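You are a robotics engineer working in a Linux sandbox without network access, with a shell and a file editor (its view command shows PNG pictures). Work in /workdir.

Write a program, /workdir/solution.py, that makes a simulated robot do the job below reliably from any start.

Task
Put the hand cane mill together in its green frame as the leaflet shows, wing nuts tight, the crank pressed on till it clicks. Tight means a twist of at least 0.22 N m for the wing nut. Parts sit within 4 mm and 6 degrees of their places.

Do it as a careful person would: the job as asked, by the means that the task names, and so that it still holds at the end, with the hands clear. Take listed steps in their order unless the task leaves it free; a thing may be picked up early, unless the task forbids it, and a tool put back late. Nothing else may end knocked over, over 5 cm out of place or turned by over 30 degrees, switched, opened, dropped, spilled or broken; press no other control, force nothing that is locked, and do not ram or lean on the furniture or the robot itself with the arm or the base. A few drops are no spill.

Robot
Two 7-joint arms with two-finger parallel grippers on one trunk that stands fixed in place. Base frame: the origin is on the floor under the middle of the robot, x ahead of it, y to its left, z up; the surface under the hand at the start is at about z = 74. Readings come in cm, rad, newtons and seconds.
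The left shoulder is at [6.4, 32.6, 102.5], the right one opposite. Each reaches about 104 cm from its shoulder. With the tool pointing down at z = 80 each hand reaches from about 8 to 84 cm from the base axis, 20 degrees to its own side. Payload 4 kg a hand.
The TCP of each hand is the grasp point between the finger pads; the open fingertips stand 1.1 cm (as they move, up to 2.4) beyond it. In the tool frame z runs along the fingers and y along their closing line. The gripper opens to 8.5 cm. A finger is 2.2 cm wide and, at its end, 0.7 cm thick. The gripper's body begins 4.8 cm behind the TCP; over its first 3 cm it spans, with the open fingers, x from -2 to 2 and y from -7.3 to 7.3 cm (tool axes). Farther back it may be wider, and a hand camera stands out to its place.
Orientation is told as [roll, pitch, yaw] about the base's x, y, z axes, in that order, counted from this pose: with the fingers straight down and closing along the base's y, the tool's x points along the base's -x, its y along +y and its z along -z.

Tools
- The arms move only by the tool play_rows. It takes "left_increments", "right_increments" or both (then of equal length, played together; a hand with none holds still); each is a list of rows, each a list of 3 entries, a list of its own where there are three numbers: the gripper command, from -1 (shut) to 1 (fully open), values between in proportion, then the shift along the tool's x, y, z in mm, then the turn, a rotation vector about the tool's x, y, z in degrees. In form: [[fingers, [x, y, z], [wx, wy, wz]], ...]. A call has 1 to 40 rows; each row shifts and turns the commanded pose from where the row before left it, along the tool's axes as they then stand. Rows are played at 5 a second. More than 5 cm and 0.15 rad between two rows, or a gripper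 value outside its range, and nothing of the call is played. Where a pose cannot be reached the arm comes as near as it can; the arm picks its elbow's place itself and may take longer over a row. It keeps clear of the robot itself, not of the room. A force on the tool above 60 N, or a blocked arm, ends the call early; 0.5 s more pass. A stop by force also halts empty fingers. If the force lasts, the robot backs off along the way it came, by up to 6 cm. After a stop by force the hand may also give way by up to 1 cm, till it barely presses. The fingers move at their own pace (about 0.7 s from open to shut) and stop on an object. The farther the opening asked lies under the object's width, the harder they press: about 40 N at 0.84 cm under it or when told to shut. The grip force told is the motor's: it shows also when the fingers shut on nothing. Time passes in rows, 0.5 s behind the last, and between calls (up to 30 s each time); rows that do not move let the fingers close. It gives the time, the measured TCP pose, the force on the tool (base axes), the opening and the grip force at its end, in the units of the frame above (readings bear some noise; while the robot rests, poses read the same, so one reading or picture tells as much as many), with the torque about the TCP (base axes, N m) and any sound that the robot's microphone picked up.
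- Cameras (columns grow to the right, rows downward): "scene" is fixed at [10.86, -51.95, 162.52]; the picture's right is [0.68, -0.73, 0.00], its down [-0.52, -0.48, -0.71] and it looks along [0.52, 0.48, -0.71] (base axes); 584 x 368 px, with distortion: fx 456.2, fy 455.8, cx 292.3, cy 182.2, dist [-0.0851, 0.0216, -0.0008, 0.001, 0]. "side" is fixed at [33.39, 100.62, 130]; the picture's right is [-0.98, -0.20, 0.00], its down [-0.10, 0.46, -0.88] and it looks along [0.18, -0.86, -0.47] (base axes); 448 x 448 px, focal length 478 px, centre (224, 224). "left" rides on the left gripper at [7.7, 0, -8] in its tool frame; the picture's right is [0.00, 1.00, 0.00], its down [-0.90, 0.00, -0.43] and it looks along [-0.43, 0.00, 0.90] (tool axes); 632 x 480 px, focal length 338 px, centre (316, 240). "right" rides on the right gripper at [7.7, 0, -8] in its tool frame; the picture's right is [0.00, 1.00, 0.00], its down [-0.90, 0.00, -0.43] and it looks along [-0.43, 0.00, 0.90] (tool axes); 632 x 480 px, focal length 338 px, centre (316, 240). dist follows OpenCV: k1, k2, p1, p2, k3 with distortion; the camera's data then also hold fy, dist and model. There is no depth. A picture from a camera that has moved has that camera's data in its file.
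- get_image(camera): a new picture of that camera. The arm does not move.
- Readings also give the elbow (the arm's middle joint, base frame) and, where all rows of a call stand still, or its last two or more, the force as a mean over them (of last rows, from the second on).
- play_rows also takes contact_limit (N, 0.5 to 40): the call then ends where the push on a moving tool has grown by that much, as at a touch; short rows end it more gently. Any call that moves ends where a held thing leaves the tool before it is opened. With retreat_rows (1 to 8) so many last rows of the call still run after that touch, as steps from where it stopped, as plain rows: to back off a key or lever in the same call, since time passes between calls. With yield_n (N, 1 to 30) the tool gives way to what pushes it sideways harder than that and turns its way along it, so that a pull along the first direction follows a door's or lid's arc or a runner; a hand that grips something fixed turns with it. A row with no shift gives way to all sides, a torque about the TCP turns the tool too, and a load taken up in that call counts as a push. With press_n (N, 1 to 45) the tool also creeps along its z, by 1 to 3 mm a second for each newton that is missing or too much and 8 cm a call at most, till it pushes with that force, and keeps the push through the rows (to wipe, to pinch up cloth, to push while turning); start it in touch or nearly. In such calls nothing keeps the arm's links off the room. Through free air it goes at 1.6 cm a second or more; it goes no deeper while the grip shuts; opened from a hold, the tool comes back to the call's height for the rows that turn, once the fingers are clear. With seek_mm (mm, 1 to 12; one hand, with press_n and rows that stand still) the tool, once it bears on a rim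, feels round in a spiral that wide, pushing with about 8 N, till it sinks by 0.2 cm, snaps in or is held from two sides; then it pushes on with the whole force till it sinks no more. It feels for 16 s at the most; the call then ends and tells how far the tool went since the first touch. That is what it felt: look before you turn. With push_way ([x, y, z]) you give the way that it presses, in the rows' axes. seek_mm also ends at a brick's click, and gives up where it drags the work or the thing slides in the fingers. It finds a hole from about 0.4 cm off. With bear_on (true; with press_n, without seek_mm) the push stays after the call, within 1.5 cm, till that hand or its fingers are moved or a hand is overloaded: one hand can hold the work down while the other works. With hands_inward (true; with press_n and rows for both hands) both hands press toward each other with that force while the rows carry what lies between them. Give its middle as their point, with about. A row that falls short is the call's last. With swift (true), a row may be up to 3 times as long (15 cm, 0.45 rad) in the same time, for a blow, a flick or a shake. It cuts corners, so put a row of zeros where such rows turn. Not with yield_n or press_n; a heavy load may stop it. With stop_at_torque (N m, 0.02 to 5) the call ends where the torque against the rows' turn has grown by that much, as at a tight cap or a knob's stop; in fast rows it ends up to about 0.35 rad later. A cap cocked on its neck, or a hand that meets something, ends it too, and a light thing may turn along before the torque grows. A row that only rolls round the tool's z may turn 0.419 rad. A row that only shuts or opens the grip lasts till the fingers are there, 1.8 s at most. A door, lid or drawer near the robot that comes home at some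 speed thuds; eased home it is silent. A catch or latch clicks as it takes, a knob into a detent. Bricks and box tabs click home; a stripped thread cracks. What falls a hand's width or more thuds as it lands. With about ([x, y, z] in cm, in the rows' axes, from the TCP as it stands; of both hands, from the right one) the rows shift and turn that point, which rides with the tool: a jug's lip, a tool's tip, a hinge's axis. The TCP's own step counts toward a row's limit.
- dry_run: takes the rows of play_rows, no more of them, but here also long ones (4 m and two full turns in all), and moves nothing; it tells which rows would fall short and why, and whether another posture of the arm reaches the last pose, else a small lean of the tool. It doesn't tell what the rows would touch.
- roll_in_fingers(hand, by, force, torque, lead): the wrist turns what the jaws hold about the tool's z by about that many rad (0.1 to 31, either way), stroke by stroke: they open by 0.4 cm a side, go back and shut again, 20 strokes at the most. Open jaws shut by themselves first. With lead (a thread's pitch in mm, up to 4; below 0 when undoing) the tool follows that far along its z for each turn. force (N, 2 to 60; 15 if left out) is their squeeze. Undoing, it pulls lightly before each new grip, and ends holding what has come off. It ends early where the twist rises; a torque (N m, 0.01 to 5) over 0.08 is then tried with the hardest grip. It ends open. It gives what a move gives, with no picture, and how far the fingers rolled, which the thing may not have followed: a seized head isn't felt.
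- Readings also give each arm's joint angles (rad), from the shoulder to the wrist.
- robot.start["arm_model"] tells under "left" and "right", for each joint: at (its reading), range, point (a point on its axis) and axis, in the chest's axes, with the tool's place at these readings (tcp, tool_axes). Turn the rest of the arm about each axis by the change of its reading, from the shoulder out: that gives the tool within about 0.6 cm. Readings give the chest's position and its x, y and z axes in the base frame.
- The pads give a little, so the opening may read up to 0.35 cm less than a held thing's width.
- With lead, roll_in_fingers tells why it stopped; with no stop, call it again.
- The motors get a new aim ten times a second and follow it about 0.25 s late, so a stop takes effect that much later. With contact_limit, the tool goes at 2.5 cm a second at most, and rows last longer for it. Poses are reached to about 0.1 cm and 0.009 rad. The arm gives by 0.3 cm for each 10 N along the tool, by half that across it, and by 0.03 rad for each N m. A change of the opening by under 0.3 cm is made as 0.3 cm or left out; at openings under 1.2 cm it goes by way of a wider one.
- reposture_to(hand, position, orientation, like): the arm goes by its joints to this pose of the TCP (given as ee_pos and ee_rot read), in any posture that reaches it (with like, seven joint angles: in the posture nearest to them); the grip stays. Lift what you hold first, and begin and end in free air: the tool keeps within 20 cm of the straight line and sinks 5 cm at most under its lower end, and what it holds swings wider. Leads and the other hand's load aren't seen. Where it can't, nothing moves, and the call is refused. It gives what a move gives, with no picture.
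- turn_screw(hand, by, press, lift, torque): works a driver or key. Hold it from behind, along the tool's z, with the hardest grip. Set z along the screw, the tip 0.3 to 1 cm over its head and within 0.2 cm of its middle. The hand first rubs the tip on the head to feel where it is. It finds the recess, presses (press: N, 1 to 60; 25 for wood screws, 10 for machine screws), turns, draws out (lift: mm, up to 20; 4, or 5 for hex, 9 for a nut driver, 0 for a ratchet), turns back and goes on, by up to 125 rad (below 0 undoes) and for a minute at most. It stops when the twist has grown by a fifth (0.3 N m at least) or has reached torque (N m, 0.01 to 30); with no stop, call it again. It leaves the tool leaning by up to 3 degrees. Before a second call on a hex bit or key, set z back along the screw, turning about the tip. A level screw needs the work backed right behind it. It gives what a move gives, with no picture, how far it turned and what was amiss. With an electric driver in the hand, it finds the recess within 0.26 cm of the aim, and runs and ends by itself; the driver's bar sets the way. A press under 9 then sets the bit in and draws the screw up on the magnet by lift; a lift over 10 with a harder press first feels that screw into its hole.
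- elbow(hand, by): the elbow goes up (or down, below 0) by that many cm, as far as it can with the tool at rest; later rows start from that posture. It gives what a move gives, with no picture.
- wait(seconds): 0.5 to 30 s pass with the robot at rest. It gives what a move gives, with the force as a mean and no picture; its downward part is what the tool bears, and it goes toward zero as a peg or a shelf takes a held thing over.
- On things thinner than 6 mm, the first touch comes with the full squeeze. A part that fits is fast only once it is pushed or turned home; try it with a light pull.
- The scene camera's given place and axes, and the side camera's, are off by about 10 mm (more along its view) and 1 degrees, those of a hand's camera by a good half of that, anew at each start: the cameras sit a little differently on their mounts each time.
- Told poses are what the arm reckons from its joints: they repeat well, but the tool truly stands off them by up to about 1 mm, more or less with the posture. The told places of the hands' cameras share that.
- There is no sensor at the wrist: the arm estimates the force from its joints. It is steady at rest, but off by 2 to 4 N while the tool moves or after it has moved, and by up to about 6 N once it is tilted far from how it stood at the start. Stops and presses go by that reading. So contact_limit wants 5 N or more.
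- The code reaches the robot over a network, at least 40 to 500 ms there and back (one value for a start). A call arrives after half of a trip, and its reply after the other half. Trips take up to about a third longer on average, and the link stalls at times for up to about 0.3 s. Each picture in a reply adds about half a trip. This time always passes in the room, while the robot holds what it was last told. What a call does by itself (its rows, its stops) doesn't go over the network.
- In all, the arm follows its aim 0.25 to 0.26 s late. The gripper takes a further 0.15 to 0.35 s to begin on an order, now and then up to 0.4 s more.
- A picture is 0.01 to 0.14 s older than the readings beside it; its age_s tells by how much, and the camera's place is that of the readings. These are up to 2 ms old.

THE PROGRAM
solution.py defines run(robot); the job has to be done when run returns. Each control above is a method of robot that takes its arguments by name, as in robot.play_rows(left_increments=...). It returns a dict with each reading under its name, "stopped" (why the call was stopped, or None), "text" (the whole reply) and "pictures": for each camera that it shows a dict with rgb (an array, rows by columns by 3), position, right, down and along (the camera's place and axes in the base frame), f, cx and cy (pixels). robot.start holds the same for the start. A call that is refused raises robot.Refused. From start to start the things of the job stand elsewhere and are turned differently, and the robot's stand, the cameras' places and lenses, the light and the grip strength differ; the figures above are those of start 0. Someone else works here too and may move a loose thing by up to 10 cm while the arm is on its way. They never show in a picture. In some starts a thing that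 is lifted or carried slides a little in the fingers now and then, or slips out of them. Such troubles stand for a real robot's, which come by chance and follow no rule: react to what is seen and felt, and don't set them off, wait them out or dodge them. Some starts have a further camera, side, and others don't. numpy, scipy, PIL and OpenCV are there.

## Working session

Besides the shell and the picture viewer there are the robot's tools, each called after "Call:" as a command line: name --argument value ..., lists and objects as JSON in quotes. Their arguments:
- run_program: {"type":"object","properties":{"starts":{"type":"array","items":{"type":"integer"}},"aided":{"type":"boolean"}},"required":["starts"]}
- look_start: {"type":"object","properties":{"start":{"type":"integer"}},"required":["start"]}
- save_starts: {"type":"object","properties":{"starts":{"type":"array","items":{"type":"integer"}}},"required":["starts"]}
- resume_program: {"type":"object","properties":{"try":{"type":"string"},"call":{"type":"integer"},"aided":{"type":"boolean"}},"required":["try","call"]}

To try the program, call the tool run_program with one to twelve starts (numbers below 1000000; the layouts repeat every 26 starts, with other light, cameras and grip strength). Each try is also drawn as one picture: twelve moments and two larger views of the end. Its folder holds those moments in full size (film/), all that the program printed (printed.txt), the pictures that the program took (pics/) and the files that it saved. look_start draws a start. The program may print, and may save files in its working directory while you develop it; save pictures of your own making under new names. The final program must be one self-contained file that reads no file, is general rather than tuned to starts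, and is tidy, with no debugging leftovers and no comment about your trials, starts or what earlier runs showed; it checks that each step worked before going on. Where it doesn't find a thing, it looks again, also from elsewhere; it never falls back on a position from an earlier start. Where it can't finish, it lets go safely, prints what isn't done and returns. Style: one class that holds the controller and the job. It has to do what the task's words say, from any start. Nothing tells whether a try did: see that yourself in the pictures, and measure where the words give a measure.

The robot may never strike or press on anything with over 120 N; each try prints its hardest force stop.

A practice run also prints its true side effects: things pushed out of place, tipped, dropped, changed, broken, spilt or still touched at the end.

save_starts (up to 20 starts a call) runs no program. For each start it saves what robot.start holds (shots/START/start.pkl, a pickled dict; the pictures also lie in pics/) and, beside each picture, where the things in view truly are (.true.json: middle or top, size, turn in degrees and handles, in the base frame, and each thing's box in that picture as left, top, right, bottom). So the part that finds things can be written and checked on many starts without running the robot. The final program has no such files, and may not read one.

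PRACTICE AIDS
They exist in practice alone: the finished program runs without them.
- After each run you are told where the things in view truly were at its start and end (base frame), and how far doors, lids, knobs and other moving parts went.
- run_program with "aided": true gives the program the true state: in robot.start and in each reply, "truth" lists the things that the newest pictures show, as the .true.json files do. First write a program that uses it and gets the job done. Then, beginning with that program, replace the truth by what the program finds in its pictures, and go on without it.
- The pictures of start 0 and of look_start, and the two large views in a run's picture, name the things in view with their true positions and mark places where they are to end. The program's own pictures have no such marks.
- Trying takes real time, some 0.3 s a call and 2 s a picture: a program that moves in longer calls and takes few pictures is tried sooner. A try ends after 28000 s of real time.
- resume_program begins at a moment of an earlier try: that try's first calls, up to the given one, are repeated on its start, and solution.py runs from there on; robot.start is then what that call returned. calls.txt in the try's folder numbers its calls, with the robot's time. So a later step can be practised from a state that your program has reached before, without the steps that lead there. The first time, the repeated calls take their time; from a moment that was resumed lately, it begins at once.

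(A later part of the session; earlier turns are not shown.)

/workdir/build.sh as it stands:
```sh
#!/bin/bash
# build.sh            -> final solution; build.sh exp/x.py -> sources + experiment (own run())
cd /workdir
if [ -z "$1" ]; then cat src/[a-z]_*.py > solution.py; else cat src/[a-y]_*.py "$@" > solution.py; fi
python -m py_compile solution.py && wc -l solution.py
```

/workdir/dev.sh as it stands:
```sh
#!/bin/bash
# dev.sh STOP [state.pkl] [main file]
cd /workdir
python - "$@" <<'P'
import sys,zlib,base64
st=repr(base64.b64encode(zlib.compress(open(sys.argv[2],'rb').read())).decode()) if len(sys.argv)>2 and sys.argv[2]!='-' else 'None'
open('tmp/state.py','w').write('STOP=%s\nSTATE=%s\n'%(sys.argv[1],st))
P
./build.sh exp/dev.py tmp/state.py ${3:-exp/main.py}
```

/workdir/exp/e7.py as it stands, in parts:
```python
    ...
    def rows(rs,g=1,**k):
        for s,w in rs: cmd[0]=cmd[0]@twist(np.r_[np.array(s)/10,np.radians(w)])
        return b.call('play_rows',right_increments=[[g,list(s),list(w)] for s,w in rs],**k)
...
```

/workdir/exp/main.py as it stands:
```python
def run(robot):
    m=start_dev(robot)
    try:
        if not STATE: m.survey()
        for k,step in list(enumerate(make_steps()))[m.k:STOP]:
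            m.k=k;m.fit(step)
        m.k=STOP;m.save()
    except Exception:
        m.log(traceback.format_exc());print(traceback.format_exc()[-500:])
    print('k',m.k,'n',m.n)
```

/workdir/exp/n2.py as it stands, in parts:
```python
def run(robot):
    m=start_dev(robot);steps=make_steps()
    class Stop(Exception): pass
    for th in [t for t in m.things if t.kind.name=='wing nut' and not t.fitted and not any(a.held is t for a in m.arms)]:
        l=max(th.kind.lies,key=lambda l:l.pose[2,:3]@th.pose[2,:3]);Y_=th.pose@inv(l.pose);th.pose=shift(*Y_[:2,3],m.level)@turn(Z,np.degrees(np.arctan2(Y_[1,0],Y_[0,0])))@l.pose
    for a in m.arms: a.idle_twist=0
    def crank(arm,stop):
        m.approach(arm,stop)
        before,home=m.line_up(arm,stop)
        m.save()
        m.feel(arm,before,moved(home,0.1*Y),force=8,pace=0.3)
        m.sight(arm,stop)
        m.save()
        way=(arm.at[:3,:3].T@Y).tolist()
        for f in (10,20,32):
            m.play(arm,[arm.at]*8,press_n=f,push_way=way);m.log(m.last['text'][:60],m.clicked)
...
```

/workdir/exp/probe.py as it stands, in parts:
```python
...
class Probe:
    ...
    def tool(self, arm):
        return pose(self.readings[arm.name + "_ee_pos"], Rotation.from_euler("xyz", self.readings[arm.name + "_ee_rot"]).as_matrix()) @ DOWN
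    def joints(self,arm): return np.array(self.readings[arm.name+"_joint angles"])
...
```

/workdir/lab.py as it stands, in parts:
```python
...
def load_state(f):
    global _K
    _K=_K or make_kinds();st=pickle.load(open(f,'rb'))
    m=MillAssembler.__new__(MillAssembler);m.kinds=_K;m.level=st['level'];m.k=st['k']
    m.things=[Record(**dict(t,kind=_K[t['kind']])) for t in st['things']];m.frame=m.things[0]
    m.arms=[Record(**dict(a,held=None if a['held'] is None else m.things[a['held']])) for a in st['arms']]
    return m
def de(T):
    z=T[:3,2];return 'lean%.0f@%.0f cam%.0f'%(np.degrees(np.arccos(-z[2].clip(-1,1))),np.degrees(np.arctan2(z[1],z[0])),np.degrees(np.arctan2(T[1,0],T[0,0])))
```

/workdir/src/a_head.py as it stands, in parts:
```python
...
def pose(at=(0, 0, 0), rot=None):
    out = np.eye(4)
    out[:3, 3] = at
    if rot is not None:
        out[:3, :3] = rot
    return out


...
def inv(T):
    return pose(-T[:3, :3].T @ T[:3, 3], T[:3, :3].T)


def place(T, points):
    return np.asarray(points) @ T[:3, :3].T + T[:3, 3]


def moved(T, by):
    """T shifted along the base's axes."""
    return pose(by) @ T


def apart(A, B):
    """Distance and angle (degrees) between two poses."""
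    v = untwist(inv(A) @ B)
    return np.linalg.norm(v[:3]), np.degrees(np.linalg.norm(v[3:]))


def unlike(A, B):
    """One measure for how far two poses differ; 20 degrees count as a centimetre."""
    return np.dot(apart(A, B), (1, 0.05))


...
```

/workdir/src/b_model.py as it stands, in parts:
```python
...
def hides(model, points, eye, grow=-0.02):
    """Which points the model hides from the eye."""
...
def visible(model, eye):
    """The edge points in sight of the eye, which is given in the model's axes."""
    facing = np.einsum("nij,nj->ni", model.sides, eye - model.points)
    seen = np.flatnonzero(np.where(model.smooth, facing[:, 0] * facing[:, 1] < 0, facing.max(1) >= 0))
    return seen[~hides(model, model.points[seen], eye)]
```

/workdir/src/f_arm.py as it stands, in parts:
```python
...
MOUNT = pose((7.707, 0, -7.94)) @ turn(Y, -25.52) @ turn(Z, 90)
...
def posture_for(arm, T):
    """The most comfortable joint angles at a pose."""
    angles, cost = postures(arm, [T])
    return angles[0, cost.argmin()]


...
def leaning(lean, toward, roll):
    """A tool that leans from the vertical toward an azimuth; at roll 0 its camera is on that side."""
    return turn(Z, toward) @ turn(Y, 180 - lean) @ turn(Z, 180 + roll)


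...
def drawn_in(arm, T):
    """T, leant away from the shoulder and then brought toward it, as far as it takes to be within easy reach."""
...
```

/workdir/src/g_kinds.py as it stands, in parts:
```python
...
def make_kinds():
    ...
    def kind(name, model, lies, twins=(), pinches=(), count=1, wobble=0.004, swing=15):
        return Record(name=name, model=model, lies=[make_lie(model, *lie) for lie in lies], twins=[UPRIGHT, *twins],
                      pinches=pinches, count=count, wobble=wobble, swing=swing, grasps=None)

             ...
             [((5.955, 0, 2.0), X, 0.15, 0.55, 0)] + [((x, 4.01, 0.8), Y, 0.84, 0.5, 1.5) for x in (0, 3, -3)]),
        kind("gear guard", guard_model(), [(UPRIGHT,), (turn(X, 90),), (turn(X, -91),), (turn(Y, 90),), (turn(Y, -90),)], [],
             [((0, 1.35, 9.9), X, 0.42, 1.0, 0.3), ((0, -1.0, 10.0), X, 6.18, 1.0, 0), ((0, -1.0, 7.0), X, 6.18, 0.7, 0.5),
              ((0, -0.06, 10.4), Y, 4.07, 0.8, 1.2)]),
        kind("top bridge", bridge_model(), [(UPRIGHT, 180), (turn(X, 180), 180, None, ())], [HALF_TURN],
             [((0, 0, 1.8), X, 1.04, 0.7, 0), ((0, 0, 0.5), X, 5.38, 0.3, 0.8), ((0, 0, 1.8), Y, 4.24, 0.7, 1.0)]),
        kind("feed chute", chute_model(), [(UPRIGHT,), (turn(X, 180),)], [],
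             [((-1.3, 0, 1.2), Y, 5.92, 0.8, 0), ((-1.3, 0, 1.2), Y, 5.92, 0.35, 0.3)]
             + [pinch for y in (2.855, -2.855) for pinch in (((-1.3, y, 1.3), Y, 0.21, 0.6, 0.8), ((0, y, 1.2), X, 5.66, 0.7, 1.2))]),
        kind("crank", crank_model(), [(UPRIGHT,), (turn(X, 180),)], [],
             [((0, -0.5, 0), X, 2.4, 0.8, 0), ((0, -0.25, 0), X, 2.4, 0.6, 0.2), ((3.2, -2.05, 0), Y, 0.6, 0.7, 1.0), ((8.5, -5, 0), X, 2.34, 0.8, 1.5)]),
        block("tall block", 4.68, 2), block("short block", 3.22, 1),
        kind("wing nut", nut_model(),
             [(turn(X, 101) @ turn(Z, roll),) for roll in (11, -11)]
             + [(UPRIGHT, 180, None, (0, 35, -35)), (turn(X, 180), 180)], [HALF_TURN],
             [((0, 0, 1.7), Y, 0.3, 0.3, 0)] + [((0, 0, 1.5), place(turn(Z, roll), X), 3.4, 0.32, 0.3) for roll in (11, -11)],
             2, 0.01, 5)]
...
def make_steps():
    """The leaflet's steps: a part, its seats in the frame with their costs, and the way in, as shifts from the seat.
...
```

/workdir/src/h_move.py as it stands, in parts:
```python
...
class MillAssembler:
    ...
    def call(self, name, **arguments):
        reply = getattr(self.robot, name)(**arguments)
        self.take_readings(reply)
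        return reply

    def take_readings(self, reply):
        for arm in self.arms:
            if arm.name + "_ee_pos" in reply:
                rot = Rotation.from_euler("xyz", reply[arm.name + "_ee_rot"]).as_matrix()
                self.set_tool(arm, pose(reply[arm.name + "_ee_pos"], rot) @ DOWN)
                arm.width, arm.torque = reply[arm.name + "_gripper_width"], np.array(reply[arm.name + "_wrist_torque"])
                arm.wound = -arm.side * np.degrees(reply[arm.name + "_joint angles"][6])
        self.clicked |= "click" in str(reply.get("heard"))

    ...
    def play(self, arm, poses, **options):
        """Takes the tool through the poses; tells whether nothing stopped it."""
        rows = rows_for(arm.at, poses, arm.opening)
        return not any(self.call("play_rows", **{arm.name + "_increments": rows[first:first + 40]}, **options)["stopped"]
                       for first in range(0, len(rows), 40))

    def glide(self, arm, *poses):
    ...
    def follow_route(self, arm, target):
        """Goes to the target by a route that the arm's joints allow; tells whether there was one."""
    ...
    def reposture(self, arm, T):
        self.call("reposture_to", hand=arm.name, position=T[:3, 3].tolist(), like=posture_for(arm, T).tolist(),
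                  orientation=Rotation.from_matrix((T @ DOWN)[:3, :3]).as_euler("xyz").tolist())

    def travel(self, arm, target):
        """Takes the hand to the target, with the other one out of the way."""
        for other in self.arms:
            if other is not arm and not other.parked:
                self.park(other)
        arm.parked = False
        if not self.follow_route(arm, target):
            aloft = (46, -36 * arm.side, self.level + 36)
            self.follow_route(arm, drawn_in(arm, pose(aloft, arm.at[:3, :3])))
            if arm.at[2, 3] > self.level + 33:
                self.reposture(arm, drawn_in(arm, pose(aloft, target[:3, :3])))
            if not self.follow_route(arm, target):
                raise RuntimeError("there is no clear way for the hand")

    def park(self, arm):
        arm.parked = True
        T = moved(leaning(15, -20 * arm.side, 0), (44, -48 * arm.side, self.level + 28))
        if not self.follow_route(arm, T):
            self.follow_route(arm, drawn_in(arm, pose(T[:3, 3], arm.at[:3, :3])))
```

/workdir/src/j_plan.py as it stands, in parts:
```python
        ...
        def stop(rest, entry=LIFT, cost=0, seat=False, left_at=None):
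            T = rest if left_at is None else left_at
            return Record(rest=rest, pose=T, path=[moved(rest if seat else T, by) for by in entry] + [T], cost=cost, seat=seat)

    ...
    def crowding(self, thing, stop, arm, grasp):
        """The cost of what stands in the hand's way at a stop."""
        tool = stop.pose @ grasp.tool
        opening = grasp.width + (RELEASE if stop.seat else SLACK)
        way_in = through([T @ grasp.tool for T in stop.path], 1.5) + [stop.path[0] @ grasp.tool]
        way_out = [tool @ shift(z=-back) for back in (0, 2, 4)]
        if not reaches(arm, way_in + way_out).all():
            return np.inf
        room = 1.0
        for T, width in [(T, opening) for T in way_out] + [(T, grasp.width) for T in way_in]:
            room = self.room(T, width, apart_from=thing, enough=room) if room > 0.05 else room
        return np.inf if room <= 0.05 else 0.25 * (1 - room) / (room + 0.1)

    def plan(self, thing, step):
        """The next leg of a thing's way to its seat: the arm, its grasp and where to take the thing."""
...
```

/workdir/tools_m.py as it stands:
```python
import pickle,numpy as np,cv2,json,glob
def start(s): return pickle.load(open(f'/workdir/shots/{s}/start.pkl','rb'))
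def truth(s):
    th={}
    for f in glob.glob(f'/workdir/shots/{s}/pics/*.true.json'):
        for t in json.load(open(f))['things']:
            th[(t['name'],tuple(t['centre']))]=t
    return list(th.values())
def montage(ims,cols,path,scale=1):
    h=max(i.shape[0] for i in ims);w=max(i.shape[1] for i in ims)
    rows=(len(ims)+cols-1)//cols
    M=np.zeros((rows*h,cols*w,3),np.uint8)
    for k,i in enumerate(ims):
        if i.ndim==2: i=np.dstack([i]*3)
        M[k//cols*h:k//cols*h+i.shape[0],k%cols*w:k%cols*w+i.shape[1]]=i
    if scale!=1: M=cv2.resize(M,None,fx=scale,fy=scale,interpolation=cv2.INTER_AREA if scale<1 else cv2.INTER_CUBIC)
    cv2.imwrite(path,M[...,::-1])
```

```bash
cd /workdir && python - <<'E'
s=open('src/g_kinds.py').read()
s=s.replace("((0, y, 1.2), X, 5.66, 0.7, 1.2)","((0, y, 1.45), X, 5.66, 0.6, 1.2)")
open('src/g_kinds.py','w').write(s)
s=open('src/h_move.py').read()
s=s.replace("""                arm.wound = -arm.side * np.degrees(reply[arm.name + "_joint angles"][6])
""","""                arm.joints = np.array(reply[arm.name + "_joint angles"])
                arm.wound = -arm.side * np.degrees(arm.joints[6])
""")
s=s.replace("""        return not any(self.call("play_rows", **{arm.name + "_increments": rows[first:first + 40]}, **options)["stopped"]
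                       for first in range(0, len(rows), 40))
""","""        for first in range(0, len(rows), 40):
            reply = self.call("play_rows", **{arm.name + "_increments": rows[first:first + 40]}, **options)
            if reply["stopped"]:
                return False
            if "out of reach" in reply["text"] and unlike(arm.at, poses[:first + 40][-1]) > 0.3:
                raise RuntimeError("the arm is at the end of its reach")
        return True
""")
s=s.replace("""        T = moved(leaning(15, -20 * arm.side, 0), (44, -48 * arm.side, self.level + 28))
        if not self.follow_route(arm, T):
            self.follow_route(arm, drawn_in(arm, pose(T[:3, 3], arm.at[:3, :3])))
""","""        T = moved(leaning(15, -20 * arm.side, 0), (56, -52 * arm.side, self.level + 28))
        if not self.follow_route(arm, T):
            self.follow_route(arm, drawn_in(arm, pose(T[:3, 3], arm.at[:3, :3])))
        if apart(arm.at, T)[0] < 5 and np.abs(arm.joints - posture_for(arm, T)).max() > 1.2:
            self.reposture(arm, T)
""")
s=s.replace("aloft = (46, -36 * arm.side, self.level + 36)","aloft = (52, -42 * arm.side, self.level + 36)")
open('src/h_move.py','w').write(s)
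s=open('exp/n2.py').read()
s=s.replace("    for a in m.arms: a.idle_twist=0\n","    for a in m.arms: a.idle_twist=0\n    m.call('wait',seconds=0.5);m.park(m.arms[1]);m.park(m.arms[0])\n")
open('exp/n2.py','w').write(s)
E
./dev.sh 14 runs/022_start0/s0483.pkl exp/n2.py
```

```text
1459 solution.py
```

Call:
resume_program --try "022_start0" --call 483

```text
start 0: the program ran to its end; ended at 943 s after 56 calls; force stops 0; side effects: none; picture: runs/024_start0/film.png
truly, at the start (base frame, cm): juice pan middle [69.0, 30.2, 75.6], turned -62.0 degrees; pulp strainer middle [63.7, 50.7, 75.4], turned -47.0 degrees; short roller middle [52.9, 31.6, 77.6], turned -157.0 degrees; long roller middle [46.0, 27.1, 77.6], turned -157.0 degrees; tall bearing block middle [44.8, 4.9, 76.3], turned -50.0 degrees; short bearing block middle [51.4, 2.9, 75.6], turned -178.0 degrees; tall bearing block middle [68.4, -9.4, 76.3], turned -86.0 degrees; short bearing block middle [77.4, -39.2, 75.6], turned 34.0 degrees; gear guard middle [83.6, -30.3, 79.5], turned -138.0 degrees; top bridge middle [50.4, -11.4, 75.3], turned 53.0 degrees; feed chute middle [87.5, -20.9, 75.0], turned 174.0 degrees; wing nut middle [68.8, -36.8, 74.6], turned -76.0 degrees; wing nut middle [55.9, -27.5, 74.6], turned 33.0 degrees; mill crank middle [72.0, -28.1, 75.2], turned 1.0 degrees; roller rest middle [49.4, 29.2, 75.9], turned -67.0 degrees
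truly, at the end (base frame, cm): juice pan middle [62.8, 10.0, 76.6], turned -90.0 degrees; pulp strainer middle [62.8, 9.9, 78.6], turned -90.0 degrees; short roller middle [64.0, 10.8, 82.5], turned -180.0 degrees; long roller middle [64.0, 9.5, 87.1], turned 180.0 degrees; tall bearing block middle [64.0, 4.4, 84.8], turned -90.0 degrees; short bearing block middle [64.0, 4.4, 88.8], turned 90.0 degrees; gear guard middle [64.0, 19.1, 84.7], turned -90.0 degrees; top bridge middle [64.1, 10.1, 91.8], turned -90.0 degrees; feed chute middle [54.3, 2.8, 82.4], turned -4.0 degrees; wing nut middle [62.1, 4.4, 92.3], turned -42.0 degrees; wing nut middle [65.9, 15.6, 92.3], turned 141.0 degrees; mill crank middle [72.0, -28.1, 75.2], turned 1.0 degrees; roller rest middle [49.5, 29.2, 75.9], turned -67.0 degrees; leaflet middle [94.6, 6.1, 87.3], turned -93.0 degrees
trying again: the feed chute isn't seen in the fingers
.park(other)
    ~~~~~~~~~^^^^^^^
  File "solution.py", line 892, in park
    if not self.follow_route(arm, T):
           ~~~~~~~~~~~~~~~~~^^^^^^^^
  File "solution.py", line 1356, in follow_route
    t=time.process_time();c=self.clock;ok=super().follow_route(arm,target)
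                                          ~~~~~~~~~~~~~~~~~~~~^^^^^^^^^^^^
  File "solution.py", line 867, in follow_route
    raise RuntimeError("the hand was stopped on its way")
RuntimeError: the hand was stopped on its way

k 12 n 539
```

```bash
cd /workdir && cut -c1-220 runs/024_start0/log.txt | grep -v "^ " | head -60; grep -n "rows" runs/024_start0/log.txt | cut -c1-250; ls runs/024_start0 | tr '\n' ' '
```

```text
484 t858   wait None
486 t859  route right True [ 56.   -52.   102.02] err [0.06 0.3 ] cpu0.0 2s [ 2.05 -0.59  2.    1.53  0.67  1.14 -0.48]
487 t867   reposture_to None
489 t871  route left True [ 56.    52.   102.02] err [0.04 0.22] cpu0.1 4s [-0.39  0.38 -0.02  1.5   0.    1.    0.01]
489 t871 STATE step 12
489 t871 PLAN feed chute right  w5.7 cost9.4 legs2 lean30@-7 cam-6 -> lean30@90 cam90 [ 52.98 -33.    74.02] cpu1.2
491 t876  route right True [ 79.37 -19.86  84.51] err [0.23 0.38] cpu0.0 5s [ 0.14  0.94 -0.23  1.2   0.67  0.61 -0.83]
492 t876  place feed chute True q0.82 L1332 [ 87.37 -20.81  75.03] d [-0.05 -0.   -0.05] [-0.19  0.32  0.35]
493 t879   rows 10 {'contact_limit': 7} [82.0, -20.22, 80.17] F [-0.7, 1.9, 1.7] T 0.23 w 6.86 
494 t879  place feed chute False q0.10 L1779 [ 87.37 -20.81  75.03] d [0. 0. 0.] [0. 0. 0.]
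497 t883  route right True [ 84.04 -21.31  92.57] err [0.13 0.28] cpu0.0 2s [-0.01  1.02 -0.51  0.76  0.53  1.01 -0.22]
500 t887  route right True [ 81.89 -26.18  91.24] err [0.09 0.44] cpu0.0 4s [-0.05  0.93 -0.31  0.96  0.29  0.85 -1.29]
501 t887 STATE step 12
501 t887 PLAN feed chute right  w5.7 cost9.7 legs2 lean30@-5 cam-5 -> lean30@90 cam90 [ 52.98 -33.    74.02] cpu0.5
503 t891  route right True [ 85.79 -23.38  84.43] err [0.04 0.57] cpu0.0 4s [ 0.03  1.08 -0.36  0.92  0.65  0.73 -0.61]
504 t891  place feed chute True q0.79 L1348 [ 93.95 -24.07  75.03] d [-0.04  0.08 -0.  ] [-0.4   0.   -0.46]
505 t894   rows 10 {'contact_limit': 7} [88.53, -23.52, 80.17] F [0.0, 1.1, 2.1] T 0.04 w 6.83 
506 t894  place feed chute True q0.85 L1771 [ 93.91 -24.05  75.02] d [-0.01 -0.04 -0.  ] [ 0.04 -0.01 -0.03]
507 t897   rows 7 {'contact_limit': 7} [90.13, -23.62, 77.29] F [-0.3, 1.3, 0.1] T 0.08 w 6.83 
508 t898   rows 4 {'contact_limit': 7} [90.36, -23.72, 76.75] F [1.2, 1.5, 0.9] T 0.0 w 6.83 
511 t901  grip feed chute q0.83 L2267 d [ 0.03 -0.02  0.03] [ 0.25  0.12 -0.5 ] w 5.69
511 t901 STATE step 12
511 t901 PLAN feed chute right held w5.7 cost7.9 legs2 lean30@-5 cam-5 -> lean30@90 cam90 [ 52.98 -33.    74.02] cpu0.5
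513 t908  route right True [ 52.99 -36.59  78.69] err [0.23 0.31] cpu0.1 7s [-0.98  1.23 -1.16  1.62  0.67  0.97  1.33]
514 t908  grip feed chute q0.85 L2265 d [-0.   -0.    0.01] [ 0.   -0.01  0.  ] w 5.69
515 t910   rows 3 {'contact_limit': 7} [53.01, -36.51, 77.2] F [3.1, -1.3, -0.1] T 0.4 w 5.69 
516 t911   rows 4 {'contact_limit': 5} [53.04, -36.64, 76.73] F [3.6, -0.5, 1.1] T 0.53 w 5.69 
518 t913 STATE step 12
518 t913 PLAN feed chute right  w5.9 cost3.2 legs1 lean0@0 cam0 -> lean0@-54 cam0 [58.16  9.98 83.91] cpu0.2
520 t918  route right True [ 51.68 -33.    85.35] err [0.04 0.52] cpu0.0 5s [-0.37  0.65 -0.57  1.74  0.44  0.88 -0.38]
521 t918  place feed chute True q0.87 L1623 [ 52.99 -33.07  75.01] d [-0.01 -0.07 -0.01] [-0.01 -0.03  0.05]
522 t921   rows 10 {'contact_limit': 7} [51.65, -33.08, 80.4] F [2.6, 0.4, -0.5] T 0.31 w 7.14 
523 t921  place feed chute True q0.88 L2157 [ 52.95 -33.05  75.01] d [-0.04  0.02  0.  ] [-0.01 -0.02  0.01]
524 t924   rows 8 {'contact_limit': 7} [51.71, -33.04, 76.98] F [3.3, 2.8, -0.4] T 0.28 w 7.14 
525 t925   rows 4 {'contact_limit': 7} [51.56, -33.04, 76.36] F [3.4, 0.5, -0.2] T 0.28 w 7.14 
528 t928  grip feed chute q0.82 L2785 d [0.08 0.01 0.01] [-0.02  0.16  0.  ] w 6.01
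528 t928 STATE step 12
528 t928 PLAN feed chute right held w5.9 cost2.7 legs1 lean0@-52 cam0 -> lean0@-54 cam0 [58.16  9.98 83.91] cpu0.2
530 t933  route right True [53.77 10.   90.24] err [0.05 0.2 ] cpu0.1 5s [ 0.55  0.98 -0.52  0.84  0.43  1.41 -0.94]
531 t933  grip feed chute q0.81 L2786 d [ 0. -0.  0.] [0.01 0.01 0.  ] w 6.01
531 t933  drift q0.84 L2293 [ 0.    0.03 -0.03] [-0.03 -0.1   0.02]
531 t933  off seat [-3.12 -0.04  3.96] [-0.03  0.11 -0.08]
532 t936   rows 9 {'contact_limit': 8} [56.81, 10.03, 88.16] F [1.8, 1.3, -1.4] T 0.22 w 6.01 
533 t936  grip feed chute q0.80 L594 d [-0. -0.  0.] [ 0.  0. -0.] w 6.01
533 t936  drift q0.00 L0 [-0.  0.  0.] [0. 0. 0.]
533 t936  off seat [ 0.03 -0.    1.9 ] [-0.05  0.   -0.07]
534 t938   rows 8 {'contact_limit': 8} [56.8, 10.02, 86.37] F [0.2, 1.1, 3.3] T -0.04 w 6.01 
535 t938  grip feed chute q0.00 L0 d [-0. -0. -0.] [0. 0. 0.] w 6.01
535 t938 TROUBLE the feed chute isn't seen in the fingers
536 t938  grip feed chute q0.00 L0 d [-0. -0. -0.] [0. 0. 0.] w 6.01
539 t943   rows 22 {} [50.67, 3.13, 89.44] F [1.6, 1.1, -1.8] T 0.25 w 1.33 stopped in row 7 (right hand): the held thing left the tool; the commanded pose is now the measured one
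539 t943 Traceback (most recent call last):
RuntimeError: the feed chute isn't seen in the fingers

During handling of the above exception, another exception occurred:

Traceback (most recent call last):
RuntimeError: the feed chute isn't seen in the fingers

During handling of the above exception, another exception occurred:
9:493 t879   rows 10 {'contact_limit': 7} [82.0, -20.22, 80.17] F [-0.7, 1.9, 1.7] T 0.23 w 6.86 
17:505 t894   rows 10 {'contact_limit': 7} [88.53, -23.52, 80.17] F [0.0, 1.1, 2.1] T 0.04 w 6.83 
19:507 t897   rows 7 {'contact_limit': 7} [90.13, -23.62, 77.29] F [-0.3, 1.3, 0.1] T 0.08 w 6.83 
20:508 t898   rows 4 {'contact_limit': 7} [90.36, -23.72, 76.75] F [1.2, 1.5, 0.9] T 0.0 w 6.83 
26:515 t910   rows 3 {'contact_limit': 7} [53.01, -36.51, 77.2] F [3.1, -1.3, -0.1] T 0.4 w 5.69 
27:516 t911   rows 4 {'contact_limit': 5} [53.04, -36.64, 76.73] F [3.6, -0.5, 1.1] T 0.53 w 5.69 
32:522 t921   rows 10 {'contact_limit': 7} [51.65, -33.08, 80.4] F [2.6, 0.4, -0.5] T 0.31 w 7.14 
34:524 t924   rows 8 {'contact_limit': 7} [51.71, -33.04, 76.98] F [3.3, 2.8, -0.4] T 0.28 w 7.14 
35:525 t925   rows 4 {'contact_limit': 7} [51.56, -33.04, 76.36] F [3.4, 0.5, -0.2] T 0.28 w 7.14 
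43:532 t936   rows 9 {'contact_limit': 8} [56.81, 10.03, 88.16] F [1.8, 1.3, -1.4] T 0.22 w 6.01 
47:534 t938   rows 8 {'contact_limit': 8} [56.8, 10.02, 86.37] F [0.2, 1.1, 3.3] T -0.04 w 6.01 
51:539 t943   rows 22 {} [50.67, 3.13, 89.44] F [1.6, 1.1, -1.8] T 0.25 w 1.33 stopped in row 7 (right hand): the held thing left the tool; the commanded pose is now the measured one
calls.txt film film.png log.txt o0492.jpg o0494.jpg o0504.jpg o0506.jpg o0511.jpg o0514.jpg o0521.jpg o0523.jpg o0528.jpg o0531.jpg o0533.jpg o0535.jpg o0536.jpg pics printed.txt s0489.pkl s0501.pkl s0511.pkl s0518.pkl s0528.pkl solution.py v0492_place.pkl v0494_place.pkl v0504_place.pkl v0506_place.pkl v0511_grip.pkl v0514_grip.pkl v0521_place.pkl v0523_place.pkl v0528_grip.pkl v0531_grip.pkl v0533_grip.pkl v0535_grip.pkl v0536_grip.pkl 
```

View /workdir/runs/024_start0/film.png

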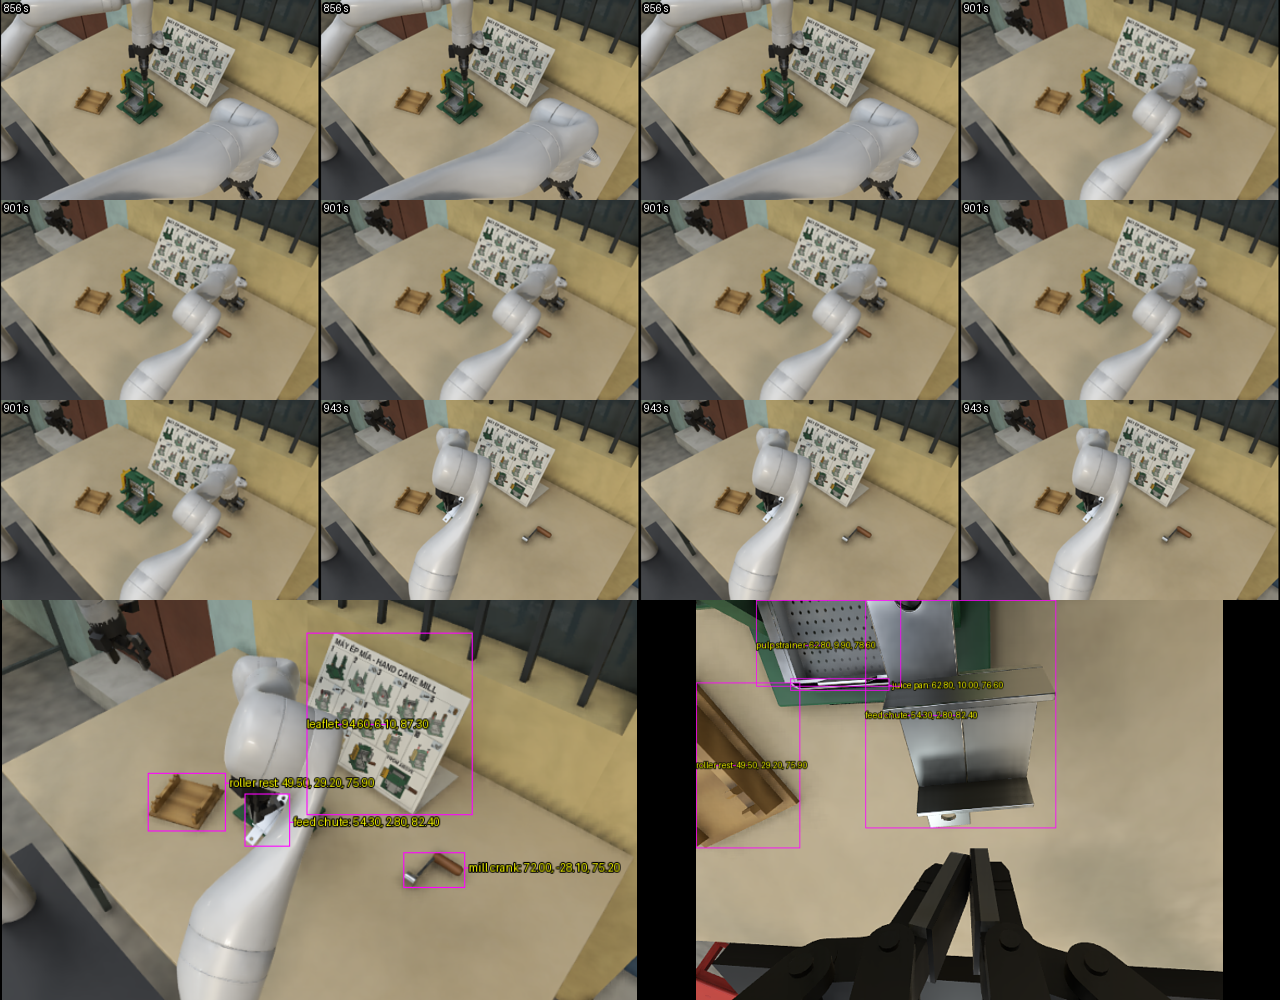

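```bash
cd /workdir && for f in runs/01[0-4]_start*/log.txt; do grep -H -B4 -A6 "left the tool" $f | cut -c1-230 | sed 's#runs/##; s#/log.txt##'; done | head -70
```

```text
012_start0-89 t157   rows 6 {'contact_limit': 12} [56.57, 10.96, 78.12] F [-0.8, -3.4, 1.4] w 0.27 stopped in row 5 (left hand): the force on the tool changed by as much as was asked; the commanded pose now li
012_start0-90 t157  grip juice pan q0.64 L1961 d [-0.09  0.01  0.11] [ 0.31 -2.52 -0.05] w 0.27
012_start0-90 t157  drift q0.81 L1707 [0.05 0.06 0.04] [ 0.18  0.1  -0.05]
012_start0-90 t157  off seat [-0.12 -0.54  1.26] [ 2.32 -0.68 -0.14]
012_start0:92 t160   rows 7 {} [56.73, 11.46, 92.93] F [2.3, -0.2, 1.0] w 0.0 stopped in row 7 (left hand): the held thing left the tool; the commanded pose is now the measured one
012_start0-92 t160 TROUBLE the hand was stopped on its way
012_start0-93 t160  grip juice pan q0.36 L1990 d [ 0.06 -0.14 -0.43] [-1.65 -4.08  1.46] w 0.0
012_start0-93 t160 STATE step 0
012_start0-93 t160 TROUBLE no grip takes the juice pan to its place
012_start0-94 t160  grip juice pan q0.34 L1687 d [ 0.33 -0.03 -0.9 ] [-0.75  7.35  1.56] w 0.0
012_start0-94 t160 STATE step 0
013_start2-75 t160   rows 4 {'contact_limit': 7} [68.15, 26.78, 77.9] F [-0.3, 1.2, 0.7] w 1.28 
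013_start2-78 t162  grip pulp strainer q0.76 L1927 d [ 0.01 -0.02  0.02] [-0.29  0.02  0.17] w 0.2
013_start2-78 t162 STATE step 1
013_start2-78 t162 PLAN pulp strainer left held w0.1 cost2.9 legs1 lean0@-40 cam-69 -> lean0@-7 cam-90 [62.82 -5.   77.14] cpu0.0
013_start2:80 t165   rows 25 {} [68.02, 26.77, 96.0] F [0.7, 1.3, 0.4] w 0.0 stopped in row 6 (left hand): the held thing left the tool; the commanded pose is now the measured one
013_start2-80 t165 TROUBLE the hand was stopped on its way
013_start2-81 t165  grip pulp strainer q0.07 L1939 d [0. 0. 0.] [0. 0. 0.] w 0.0
013_start2-84 t170  route left True [70.31 29.04 92.62] err [0.07 0.35] cpu0.0 4s [ 0.47  0.69  0.7   1.51 -0.73  0.73  0.55]
013_start2-87 t174  route left True [67.18 24.73 91.29] err [0.14 0.37] cpu0.0 4s [ 0.43  0.61  0.43  1.62 -0.4   0.56  1.46]
013_start2-88 t174 STATE step 1
013_start2-88 t174 PLAN pulp strainer left  w0.1 cost3.5 legs1 lean0@-77 cam111 -> lean0@-84 cam-90 [62.82 -5.   77.14] cpu0.1
014_start2-75 t158   rows 4 {'contact_limit': 7} [68.1, 26.81, 77.76] F [-0.5, 1.7, 1.1] w 1.28 
014_start2-78 t160  grip pulp strainer q0.78 L1908 d [-0.01 -0.02 -0.01] [-0.01  0.02  0.23] w 0.2
014_start2-78 t160 STATE step 1
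014_start2-78 t160 PLAN pulp strainer left held w0.1 cost2.9 legs1 lean0@-48 cam-70 -> lean0@-94 cam-90 [62.84 -4.99 77.11] cpu0.0
014_start2:80 t163   rows 25 {} [68.02, 26.73, 95.78] F [1.1, 0.8, 0.5] w 0.0 stopped in row 6 (left hand): the held thing left the tool; the commanded pose is now the measured one
014_start2-80 t163 TROUBLE the hand was stopped on its way
014_start2-81 t163  grip pulp strainer q0.08 L1925 d [-0. -0.  0.] [0. 0. 0.] w 0.0
014_start2-84 t168  route left True [70.29 29.   92.58] err [0.09 0.31] cpu0.0 4s [ 0.48  0.69  0.71  1.51 -0.72  0.72  0.55]
014_start2-87 t172  route left True [67.16 24.69 91.25] err [0.05 0.26] cpu0.0 4s [ 0.42  0.6   0.42  1.62 -0.4   0.56  1.46]
014_start2-88 t172 STATE step 1
014_start2-88 t172 PLAN pulp strainer left  w0.1 cost3.4 legs1 lean0@-67 cam-65 -> lean0@-101 cam-90 [62.84 -4.99 77.11] cpu0.1
014_start4-264 t464   rows 4 {'contact_limit': 7} [75.99, -23.27, 77.55] F [-1.9, -0.9, -1.2] w 2.24 
014_start4-267 t467  grip top bridge q0.81 L875 d [-0.01 -0.01 -0.05] [ 0.04 -0.17 -0.04] w 1.2
014_start4-267 t467 STATE step 9
014_start4-267 t467 PLAN top bridge right held w1.0 cost2.9 legs1 lean15@88 cam88 -> lean15@89 cam90 [64.    0.05 90.37] cpu0.0
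014_start4:269 t470   rows 16 {} [70.11, -15.48, 97.68] F [-0.3, -0.6, -1.5] w 0.0 stopped in row 11 (right hand): the held thing left the tool; the commanded pose is now the measured one
014_start4-269 t470   extra {'heard': 'thud'}
014_start4-269 t470 TROUBLE the hand was stopped on its way
014_start4-270 t470  grip top bridge q0.05 L824 d [ 0.  0. -0.] [0. 0. 0.] w 0.0
014_start4-273 t476  route right True [ 66.86 -15.81  98.52] err [0.04 0.14] cpu0.0 4s [-0.24  0.71 -0.93  1.42  0.81  0.91 -0.57]
014_start4-276 t480  route right True [ 65.28 -20.93  91.19] err [0.1  0.29] cpu0.0 4s [-0.2   0.64 -0.59  1.64  0.61  0.58 -1.62]
014_start4-277 t480 STATE step 9
```

```bash
cd /workdir && python - <<'E'
s=open('src/j_plan.py').read()
s=s.replace("""        return np.inf if room <= 0.05 else 0.25 * (1 - room) / (room + 0.1)
""","""        if room <= 0.05:
            return np.inf
        hidden = self.hidden(thing, stop.pose, (tool @ MOUNT)[:3, 3])
        return 0.25 * (1 - room) / (room + 0.1) + 5 * hidden ** 3

    def hidden(self, thing, T, eye):
        \"\"\"The share of a thing's edges at the pose T that other things hide from the eye.\"\"\"
        model = thing.kind.model
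        points = place(T, model.points[visible(model, place(inv(T), eye))[::3]])
        return np.any([hides(other.kind.model, place(inv(other.pose), points), place(inv(other.pose), eye))
                       for other in self.things if other is not thing], axis=0).mean()
""")
open('src/j_plan.py','w').write(s)
E
cat > tmp/p4.py <<'E'
from lab import *
steps=make_steps()
for f in sorted(glob.glob('runs/014_start0/s0*.pkl'))+['runs/024_start0/s0518.pkl']:
    m=load_state(f)
    if m.k>13 or any(a.held for a in m.arms): continue
    step=steps[m.k];th=min([t for t in m.things if t.kind.name==step.name and not t.fitted],key=lambda t:np.linalg.norm((t.pose-m.frame.pose@step.seats[0][0])[:3,3]))
    t=time.time()
    try: leg=m.plan(th,step)
    except RuntimeError as e: print(f,e);continue
    print(f[-9:],step.name,leg.arm.name,'w%.1f c%.1f'%(leg.grasp.width,leg.cost),leg.legs,de(th.pose@leg.grasp.tool),de(leg.stop.pose@leg.grasp.tool),'hid %.2f'%m.hidden(th,leg.stop.pose,(leg.stop.pose@leg.grasp.tool@MOUNT)[:3,3]),'%.1fs'%(time.time()-t))
E
python -c "exec(open('tmp/p4.py').read())"; grep PLAN runs/014_start0/log.txt | grep -v held | cut -c1-120
```

```text
s0042.pkl juice pan left w0.1 c3.3 1 lean0@162 cam-62 lean0@-54 cam-90 hid 0.38 0.7s
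s0068.pkl pulp strainer left w0.1 c3.4 1 lean0@-41 cam133 lean0@-54 cam-90 hid 0.35 0.7s
s0090.pkl short roller left w4.4 c3.2 1 lean0@74 cam113 lean0@-54 cam90 hid 0.25 0.5s
s0113.pkl tall block left w2.1 c4.2 1 lean30@-140 cam-140 lean30@-0 cam0 hid 0.38 1.4s
s0137.pkl tall block right w2.1 c4.7 1 lean15@3 cam3 lean15@-0 cam0 hid 0.54 0.9s
s0163.pkl long roller left w4.4 c3.0 1 lean0@103 cam113 lean0@-54 cam90 hid 0.19 0.3s
s0189.pkl short block left w2.1 c4.9 1 lean15@92 cam-89 lean15@-0 cam-180 hid 0.17 1.3s
s0209.pkl short block right w2.1 c4.6 1 lean15@-57 cam-57 lean15@-0 cam0 hid 0.11 0.5s
s0235.pkl gear guard right w6.2 c4.1 1 lean45@41 cam41 lean45@90 cam90 hid 0.00 0.8s
s0255.pkl top bridge left w1.0 c2.9 1 lean0@-31 cam53 lean0@-54 cam-90 hid 0.04 0.4s
s0277.pkl wing nut right w3.4 c10.9 2 lean2@-167 cam-59 lean66@72 cam56 hid 0.00 0.9s
s0518.pkl feed chute right w5.9 c3.6 1 lean0@0 cam180 lean0@-54 cam-180 hid 0.04 0.8s
42 t72 PLAN juice pan left  w0.1 cost3.1 legs1 lean0@162 cam-62 -> lean0@-54 cam-90 [62.75  9.97 74.92] cpu0.4
68 t142 PLAN pulp strainer left  w0.1 cost3.2 legs1 lean0@-41 cam-47 -> lean0@-54 cam-90 [62.75  9.97 77.09] cpu0.2
90 t175 PLAN short roller left  w4.4 cost3.2 legs1 lean0@74 cam113 -> lean0@-54 cam90 [63.94  9.99 82.43] cpu0.3
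113 t211 PLAN tall block left  w2.1 cost3.1 legs1 lean0@-87 cam40 -> lean0@-54 cam0 [63.93 15.59 82.42] cpu0.6
137 t244 PLAN tall block right  w2.1 cost3.9 legs1 lean15@3 cam3 -> lean15@-0 cam0 [63.95  4.39 82.44] cpu0.3
163 t279 PLAN long roller left  w4.4 cost2.9 legs1 lean0@103 cam-67 -> lean0@-54 cam-90 [63.93 10.   87.11] cpu0.2
189 t314 PLAN short block left  w2.1 cost4.9 legs1 lean15@92 cam-89 -> lean15@-0 cam-180 [63.92 15.6  88.1 ] cpu0.9
209 t342 PLAN short block right  w2.1 cost4.6 legs1 lean15@-57 cam-57 -> lean15@-0 cam0 [63.94  4.4  88.12] cpu0.4
235 t379 PLAN gear guard right  w6.2 cost4.1 legs1 lean45@41 cam41 -> lean45@90 cam90 [63.93 18.98 79.02] cpu0.5
255 t410 PLAN top bridge left  w1.0 cost2.9 legs1 lean0@-31 cam53 -> lean0@-54 cam-90 [63.93 10.   90.42] cpu0.2
```

```bash
cd /workdir && ./dev.sh 14 runs/022_start0/s0483.pkl exp/n2.py
```

```text
1469 solution.py
```

Call:
resume_program --try "022_start0" --call 483

```text
start 0: the program ran to its end; ended at 1004 s after 85 calls; force stops 0; side effects: cm bridge is still touched; picture: runs/025_start0/film.png
truly, at the start (base frame, cm): juice pan middle [69.0, 30.2, 75.6], turned -62.0 degrees; pulp strainer middle [63.7, 50.7, 75.4], turned -47.0 degrees; short roller middle [52.9, 31.6, 77.6], turned -157.0 degrees; long roller middle [46.0, 27.1, 77.6], turned -157.0 degrees; tall bearing block middle [44.8, 4.9, 76.3], turned -50.0 degrees; short bearing block middle [51.4, 2.9, 75.6], turned -178.0 degrees; tall bearing block middle [68.4, -9.4, 76.3], turned -86.0 degrees; short bearing block middle [77.4, -39.2, 75.6], turned 34.0 degrees; gear guard middle [83.6, -30.3, 79.5], turned -138.0 degrees; top bridge middle [50.4, -11.4, 75.3], turned 53.0 degrees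; feed chute middle [87.5, -20.9, 75.0], turned 174.0 degrees; wing nut middle [68.8, -36.8, 74.6], turned -76.0 degrees; wing nut middle [55.9, -27.5, 74.6], turned 33.0 degrees; mill crank middle [72.0, -28.1, 75.2], turned 1.0 degrees; roller rest middle [49.4, 29.2, 75.9], turned -67.0 degrees
truly, at the end (base frame, cm): juice pan middle [62.8, 10.0, 76.6], turned -90.0 degrees; pulp strainer middle [62.8, 9.9, 78.6], turned -90.0 degrees; short roller middle [64.0, 10.8, 82.5], turned -180.0 degrees; long roller middle [64.0, 9.6, 87.1], turned -180.0 degrees; tall bearing block middle [64.0, 15.7, 84.8], turned -90.0 degrees; short bearing block middle [64.0, 15.7, 88.8], turned 90.0 degrees; tall bearing block middle [64.0, 4.5, 84.8], turned -90.0 degrees; short bearing block middle [64.0, 4.5, 88.8], turned 90.0 degrees; gear guard middle [64.0, 19.1, 84.7], turned -90.0 degrees; top bridge middle [64.1, 10.1, 91.8], turned -90.0 degrees; feed chute middle [58.2, 10.0, 85.0], turned -90.0 degrees; wing nut middle [62.1, 4.4, 92.3], turned -42.0 degrees; wing nut middle [65.9, 15.6, 92.3], turned 141.0 degrees; mill crank middle [64.0, -1.9, 82.9], turned 180.0 degrees; leaflet middle [94.6, 6.1, 87.3], turned -93.0 degrees; roller rest middle [49.5, 29.2, 75.9], turned -67.0 degrees
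k 13 n 568
```

```bash
cd /workdir && cut -c1-260 runs/025_start0/log.txt | awk '$1>=528' | head -90
```

```text
528 t946  grip feed chute q0.72 L1461 d [-0.  0. -0.] [-0.   -0.01  0.  ] w 6.01
528 t946  drift q0.80 L1931 [ 0.13 -0.    0.07] [ 0.01  0.03 -0.13]
528 t946  off seat [-0.05 -0.03  1.86] [ 0.05 -0.03 -0.06]
529 t949   rows 8 {'contact_limit': 8} [57.03, 10.01, 86.43] F [0.9, 0.0, 3.6] T 0.07 w 6.01 
530 t949  grip feed chute q0.63 L1461 d [ 0. -0.  0.] [ 0.   -0.    0.01] w 6.01
530 t949  drift q0.79 L2042 [ 0.12 -0.02  0.03] [ 0.04  0.05 -0.09]
530 t949  off seat [0.03 0.04 0.13] [-0.04 -0.3  -0.06]
533 t952  drift q0.80 L1724 [ 0.13 -0.03  0.05] [ 0.    0.07 -0.1 ]
533 t952 SITS feed chute True q0.72 L1590 [0.09 0.02 0.09] [ 0.   -0.2  -0.04]
533 t952 STATE step 13
533 t952 PLAN crank right  w2.4 cost5.2 legs1 lean15@90 cam-89 -> lean15@90 cam-90 [63.94  2.1  87.13] cpu0.6
536 t963  route left True [ 56.    52.   102.02] err [0.09 0.35] cpu0.1 11s [-0.49  0.39 -0.18  1.5   0.09  1.01 -0.06]
538 t966  route right True [ 67.63 -27.02  85.67] err [0.12 0.36] cpu0.0 4s [-0.23  0.95 -0.46  1.08  0.12  1.15 -1.65]
539 t966  place crank True q0.71 L1137 [ 71.87 -28.22  75.18] d [-0.08 -0.05 -0.04] [-0.12  0.3   0.12]
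540 t970   rows 10 {'contact_limit': 7} [67.59, -25.78, 80.88] F [4.3, 0.7, -0.7] T 0.41 w 3.63 
541 t970  place crank True q0.74 L1325 [ 71.86 -28.19  75.17] d [ 0.01  0.04 -0.01] [ 0.    0.   -0.11]
542 t972   rows 8 {'contact_limit': 7} [67.57, -24.75, 77.63] F [3.8, 1.0, 1.6] T 0.34 w 3.63 
543 t974   rows 4 {'contact_limit': 7} [67.61, -24.74, 76.89] F [3.4, -0.7, -0.3] T 0.32 w 3.63 
544 t976   rows 6 {'contact_limit': 5} [67.63, -24.67, 76.53] F [2.8, 0.6, 1.0] T 0.3 w 3.63 stopped in row 6 (right hand): the force on the tool changed by as much as was asked; the commanded pose now l
548 t979  grip crank q0.74 L1226 d [0.04 0.02 0.06] [-0.16 -0.07 -0.08] w 2.42
548 t979 STATE step 13
548 t979 PLAN crank right held w2.4 cost4.5 legs1 lean15@92 cam-89 -> lean15@90 cam-90 [63.94  2.1  87.13] cpu0.2
550 t982  route right True [63.96 -3.6  88.69] err [0.11 0.25] cpu0.0 3s [ 0.19  0.91 -0.38  1.03  0.07  1.13 -2.01]
551 t982  grip crank q0.79 L1225 d [0. 0. 0.] [-0.02 -0.01  0.01] w 2.42
551 t982  drift q0.85 L1212 [-0.05  0.04 -0.14] [ 0.09  0.06 -0.01]
551 t982  off seat [ 0.09 -5.03  0.09] [-0.21  0.1  -0.07]
552 t984   rows 8 {'contact_limit': 8} [63.94, -0.44, 88.59] F [3.2, -0.2, -2.9] T 0.12 w 2.42 
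553 t984  grip crank q0.80 L1230 d [0. 0. 0.] [-0.01 -0.   -0.  ] w 2.42
553 t984  drift q0.85 L1703 [-0.03  0.05 -0.11] [-0.07  0.14 -0.07]
553 t984  off seat [-0.02 -1.91 -0.04] [-0.02 -0.5  -0.02]
553 t984 STATE step 13
554 t987   rows 8 {'contact_limit': 8} [64.01, 1.52, 88.66] F [2.7, -2.4, -2.8] T 0.05 w 2.42 
555 t987  grip crank q0.78 L1230 d [0. 0. 0.] [-0.02 -0.01  0.01] w 2.42
555 t987  drift q0.82 L2047 [-0.03  0.04 -0.13] [-0.12  0.12 -0.01]
555 t987  off seat [0.02 0.08 0.04] [ 0.15  0.45 -0.16]
555 t987 STATE step 13
556 t989   rows 8 {'press_n': 10, 'push_way': [-0.966783713860573, 0.003316598363406936, 0.25557435471747375]} [64.07, 1.67, 88.65] F [0.2, -9.8, -1.4] T 0.32 w 2.42 
556 t989 clock: 989.3
left_ee_pos: [55.9, 52.0, 102.05]
left_ee_rot:  False
557 t989  grip crank q0.79 L1229 d [0. 0. 0.] [-0.03 -0.01  0.02] w 2.42
557 t989  drift q0.83 L2077 [-0.01  0.05 -0.12] [-0.12  0.11 -0.01]
557 t989  off seat [0.08 0.2  0.03] [-0.2   0.62 -0.06]
558 t992   rows 8 {'press_n': 20, 'push_way': [-0.966783713860573, 0.003316598363406936, 0.25557435471747375]} [64.11, 1.7, 88.64] F [-3.2, -20.2, 1.5] T 0.36 w 2.42 
558 t992 clock: 991.8
left_ee_pos: [55.89, 51.97, 102.07]
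left_ee_rot False
559 t992  grip crank q0.75 L1229 d [ 0.01 -0.    0.01] [-0.03 -0.02  0.02] w 2.42
559 t992  drift q0.84 L2036 [-0.03  0.06 -0.12] [-0.1   0.1  -0.03]
559 t992  off seat [ 0.11  0.22 -0.  ] [-1.02  0.82 -0.27]
560 t994   rows 8 {'press_n': 32, 'push_way': [-0.966783713860573, 0.003316598363406936, 0.25557435471747375]} [64.11, 1.86, 88.64] F [-8.1, -31.3, 2.6] T 0.65 w 2.42 
560 t994   extra {'heard': 'snap'}
560 t994 clock: 994.4
left_ee_pos: [55.88, 51.93, 102.1]
left_ee_rot: False
561 t994  grip crank q0.79 L1237 d [ 0.05  0.01 -0.07] [-0.4  -2.12 -0.5 ] w 2.42
561 t994  drift q0.84 L2026 [-0.06  0.05 -0.12] [-0.1   0.11 -0.01]
561 t994  off seat [0.07 0.28 0.06] [0.27 1.3  0.35]
561 t994 STATE step 13
562 t996   rows 4 {'contact_limit': 6} [64.11, 1.86, 88.64] F [-5.8, -27.1, 1.9] T 0.58 w 2.42 
563 t996  grip crank q0.79 L1232 d [ 0.  0. -0.] [-0.  0. -0.] w 2.42
563 t996  drift q0.83 L2035 [-0.05  0.05 -0.12] [-0.09  0.11 -0.01]
563 t996  off seat [0.07 0.28 0.06] [0.27 1.31 0.32]
567 t1004   wait None
```

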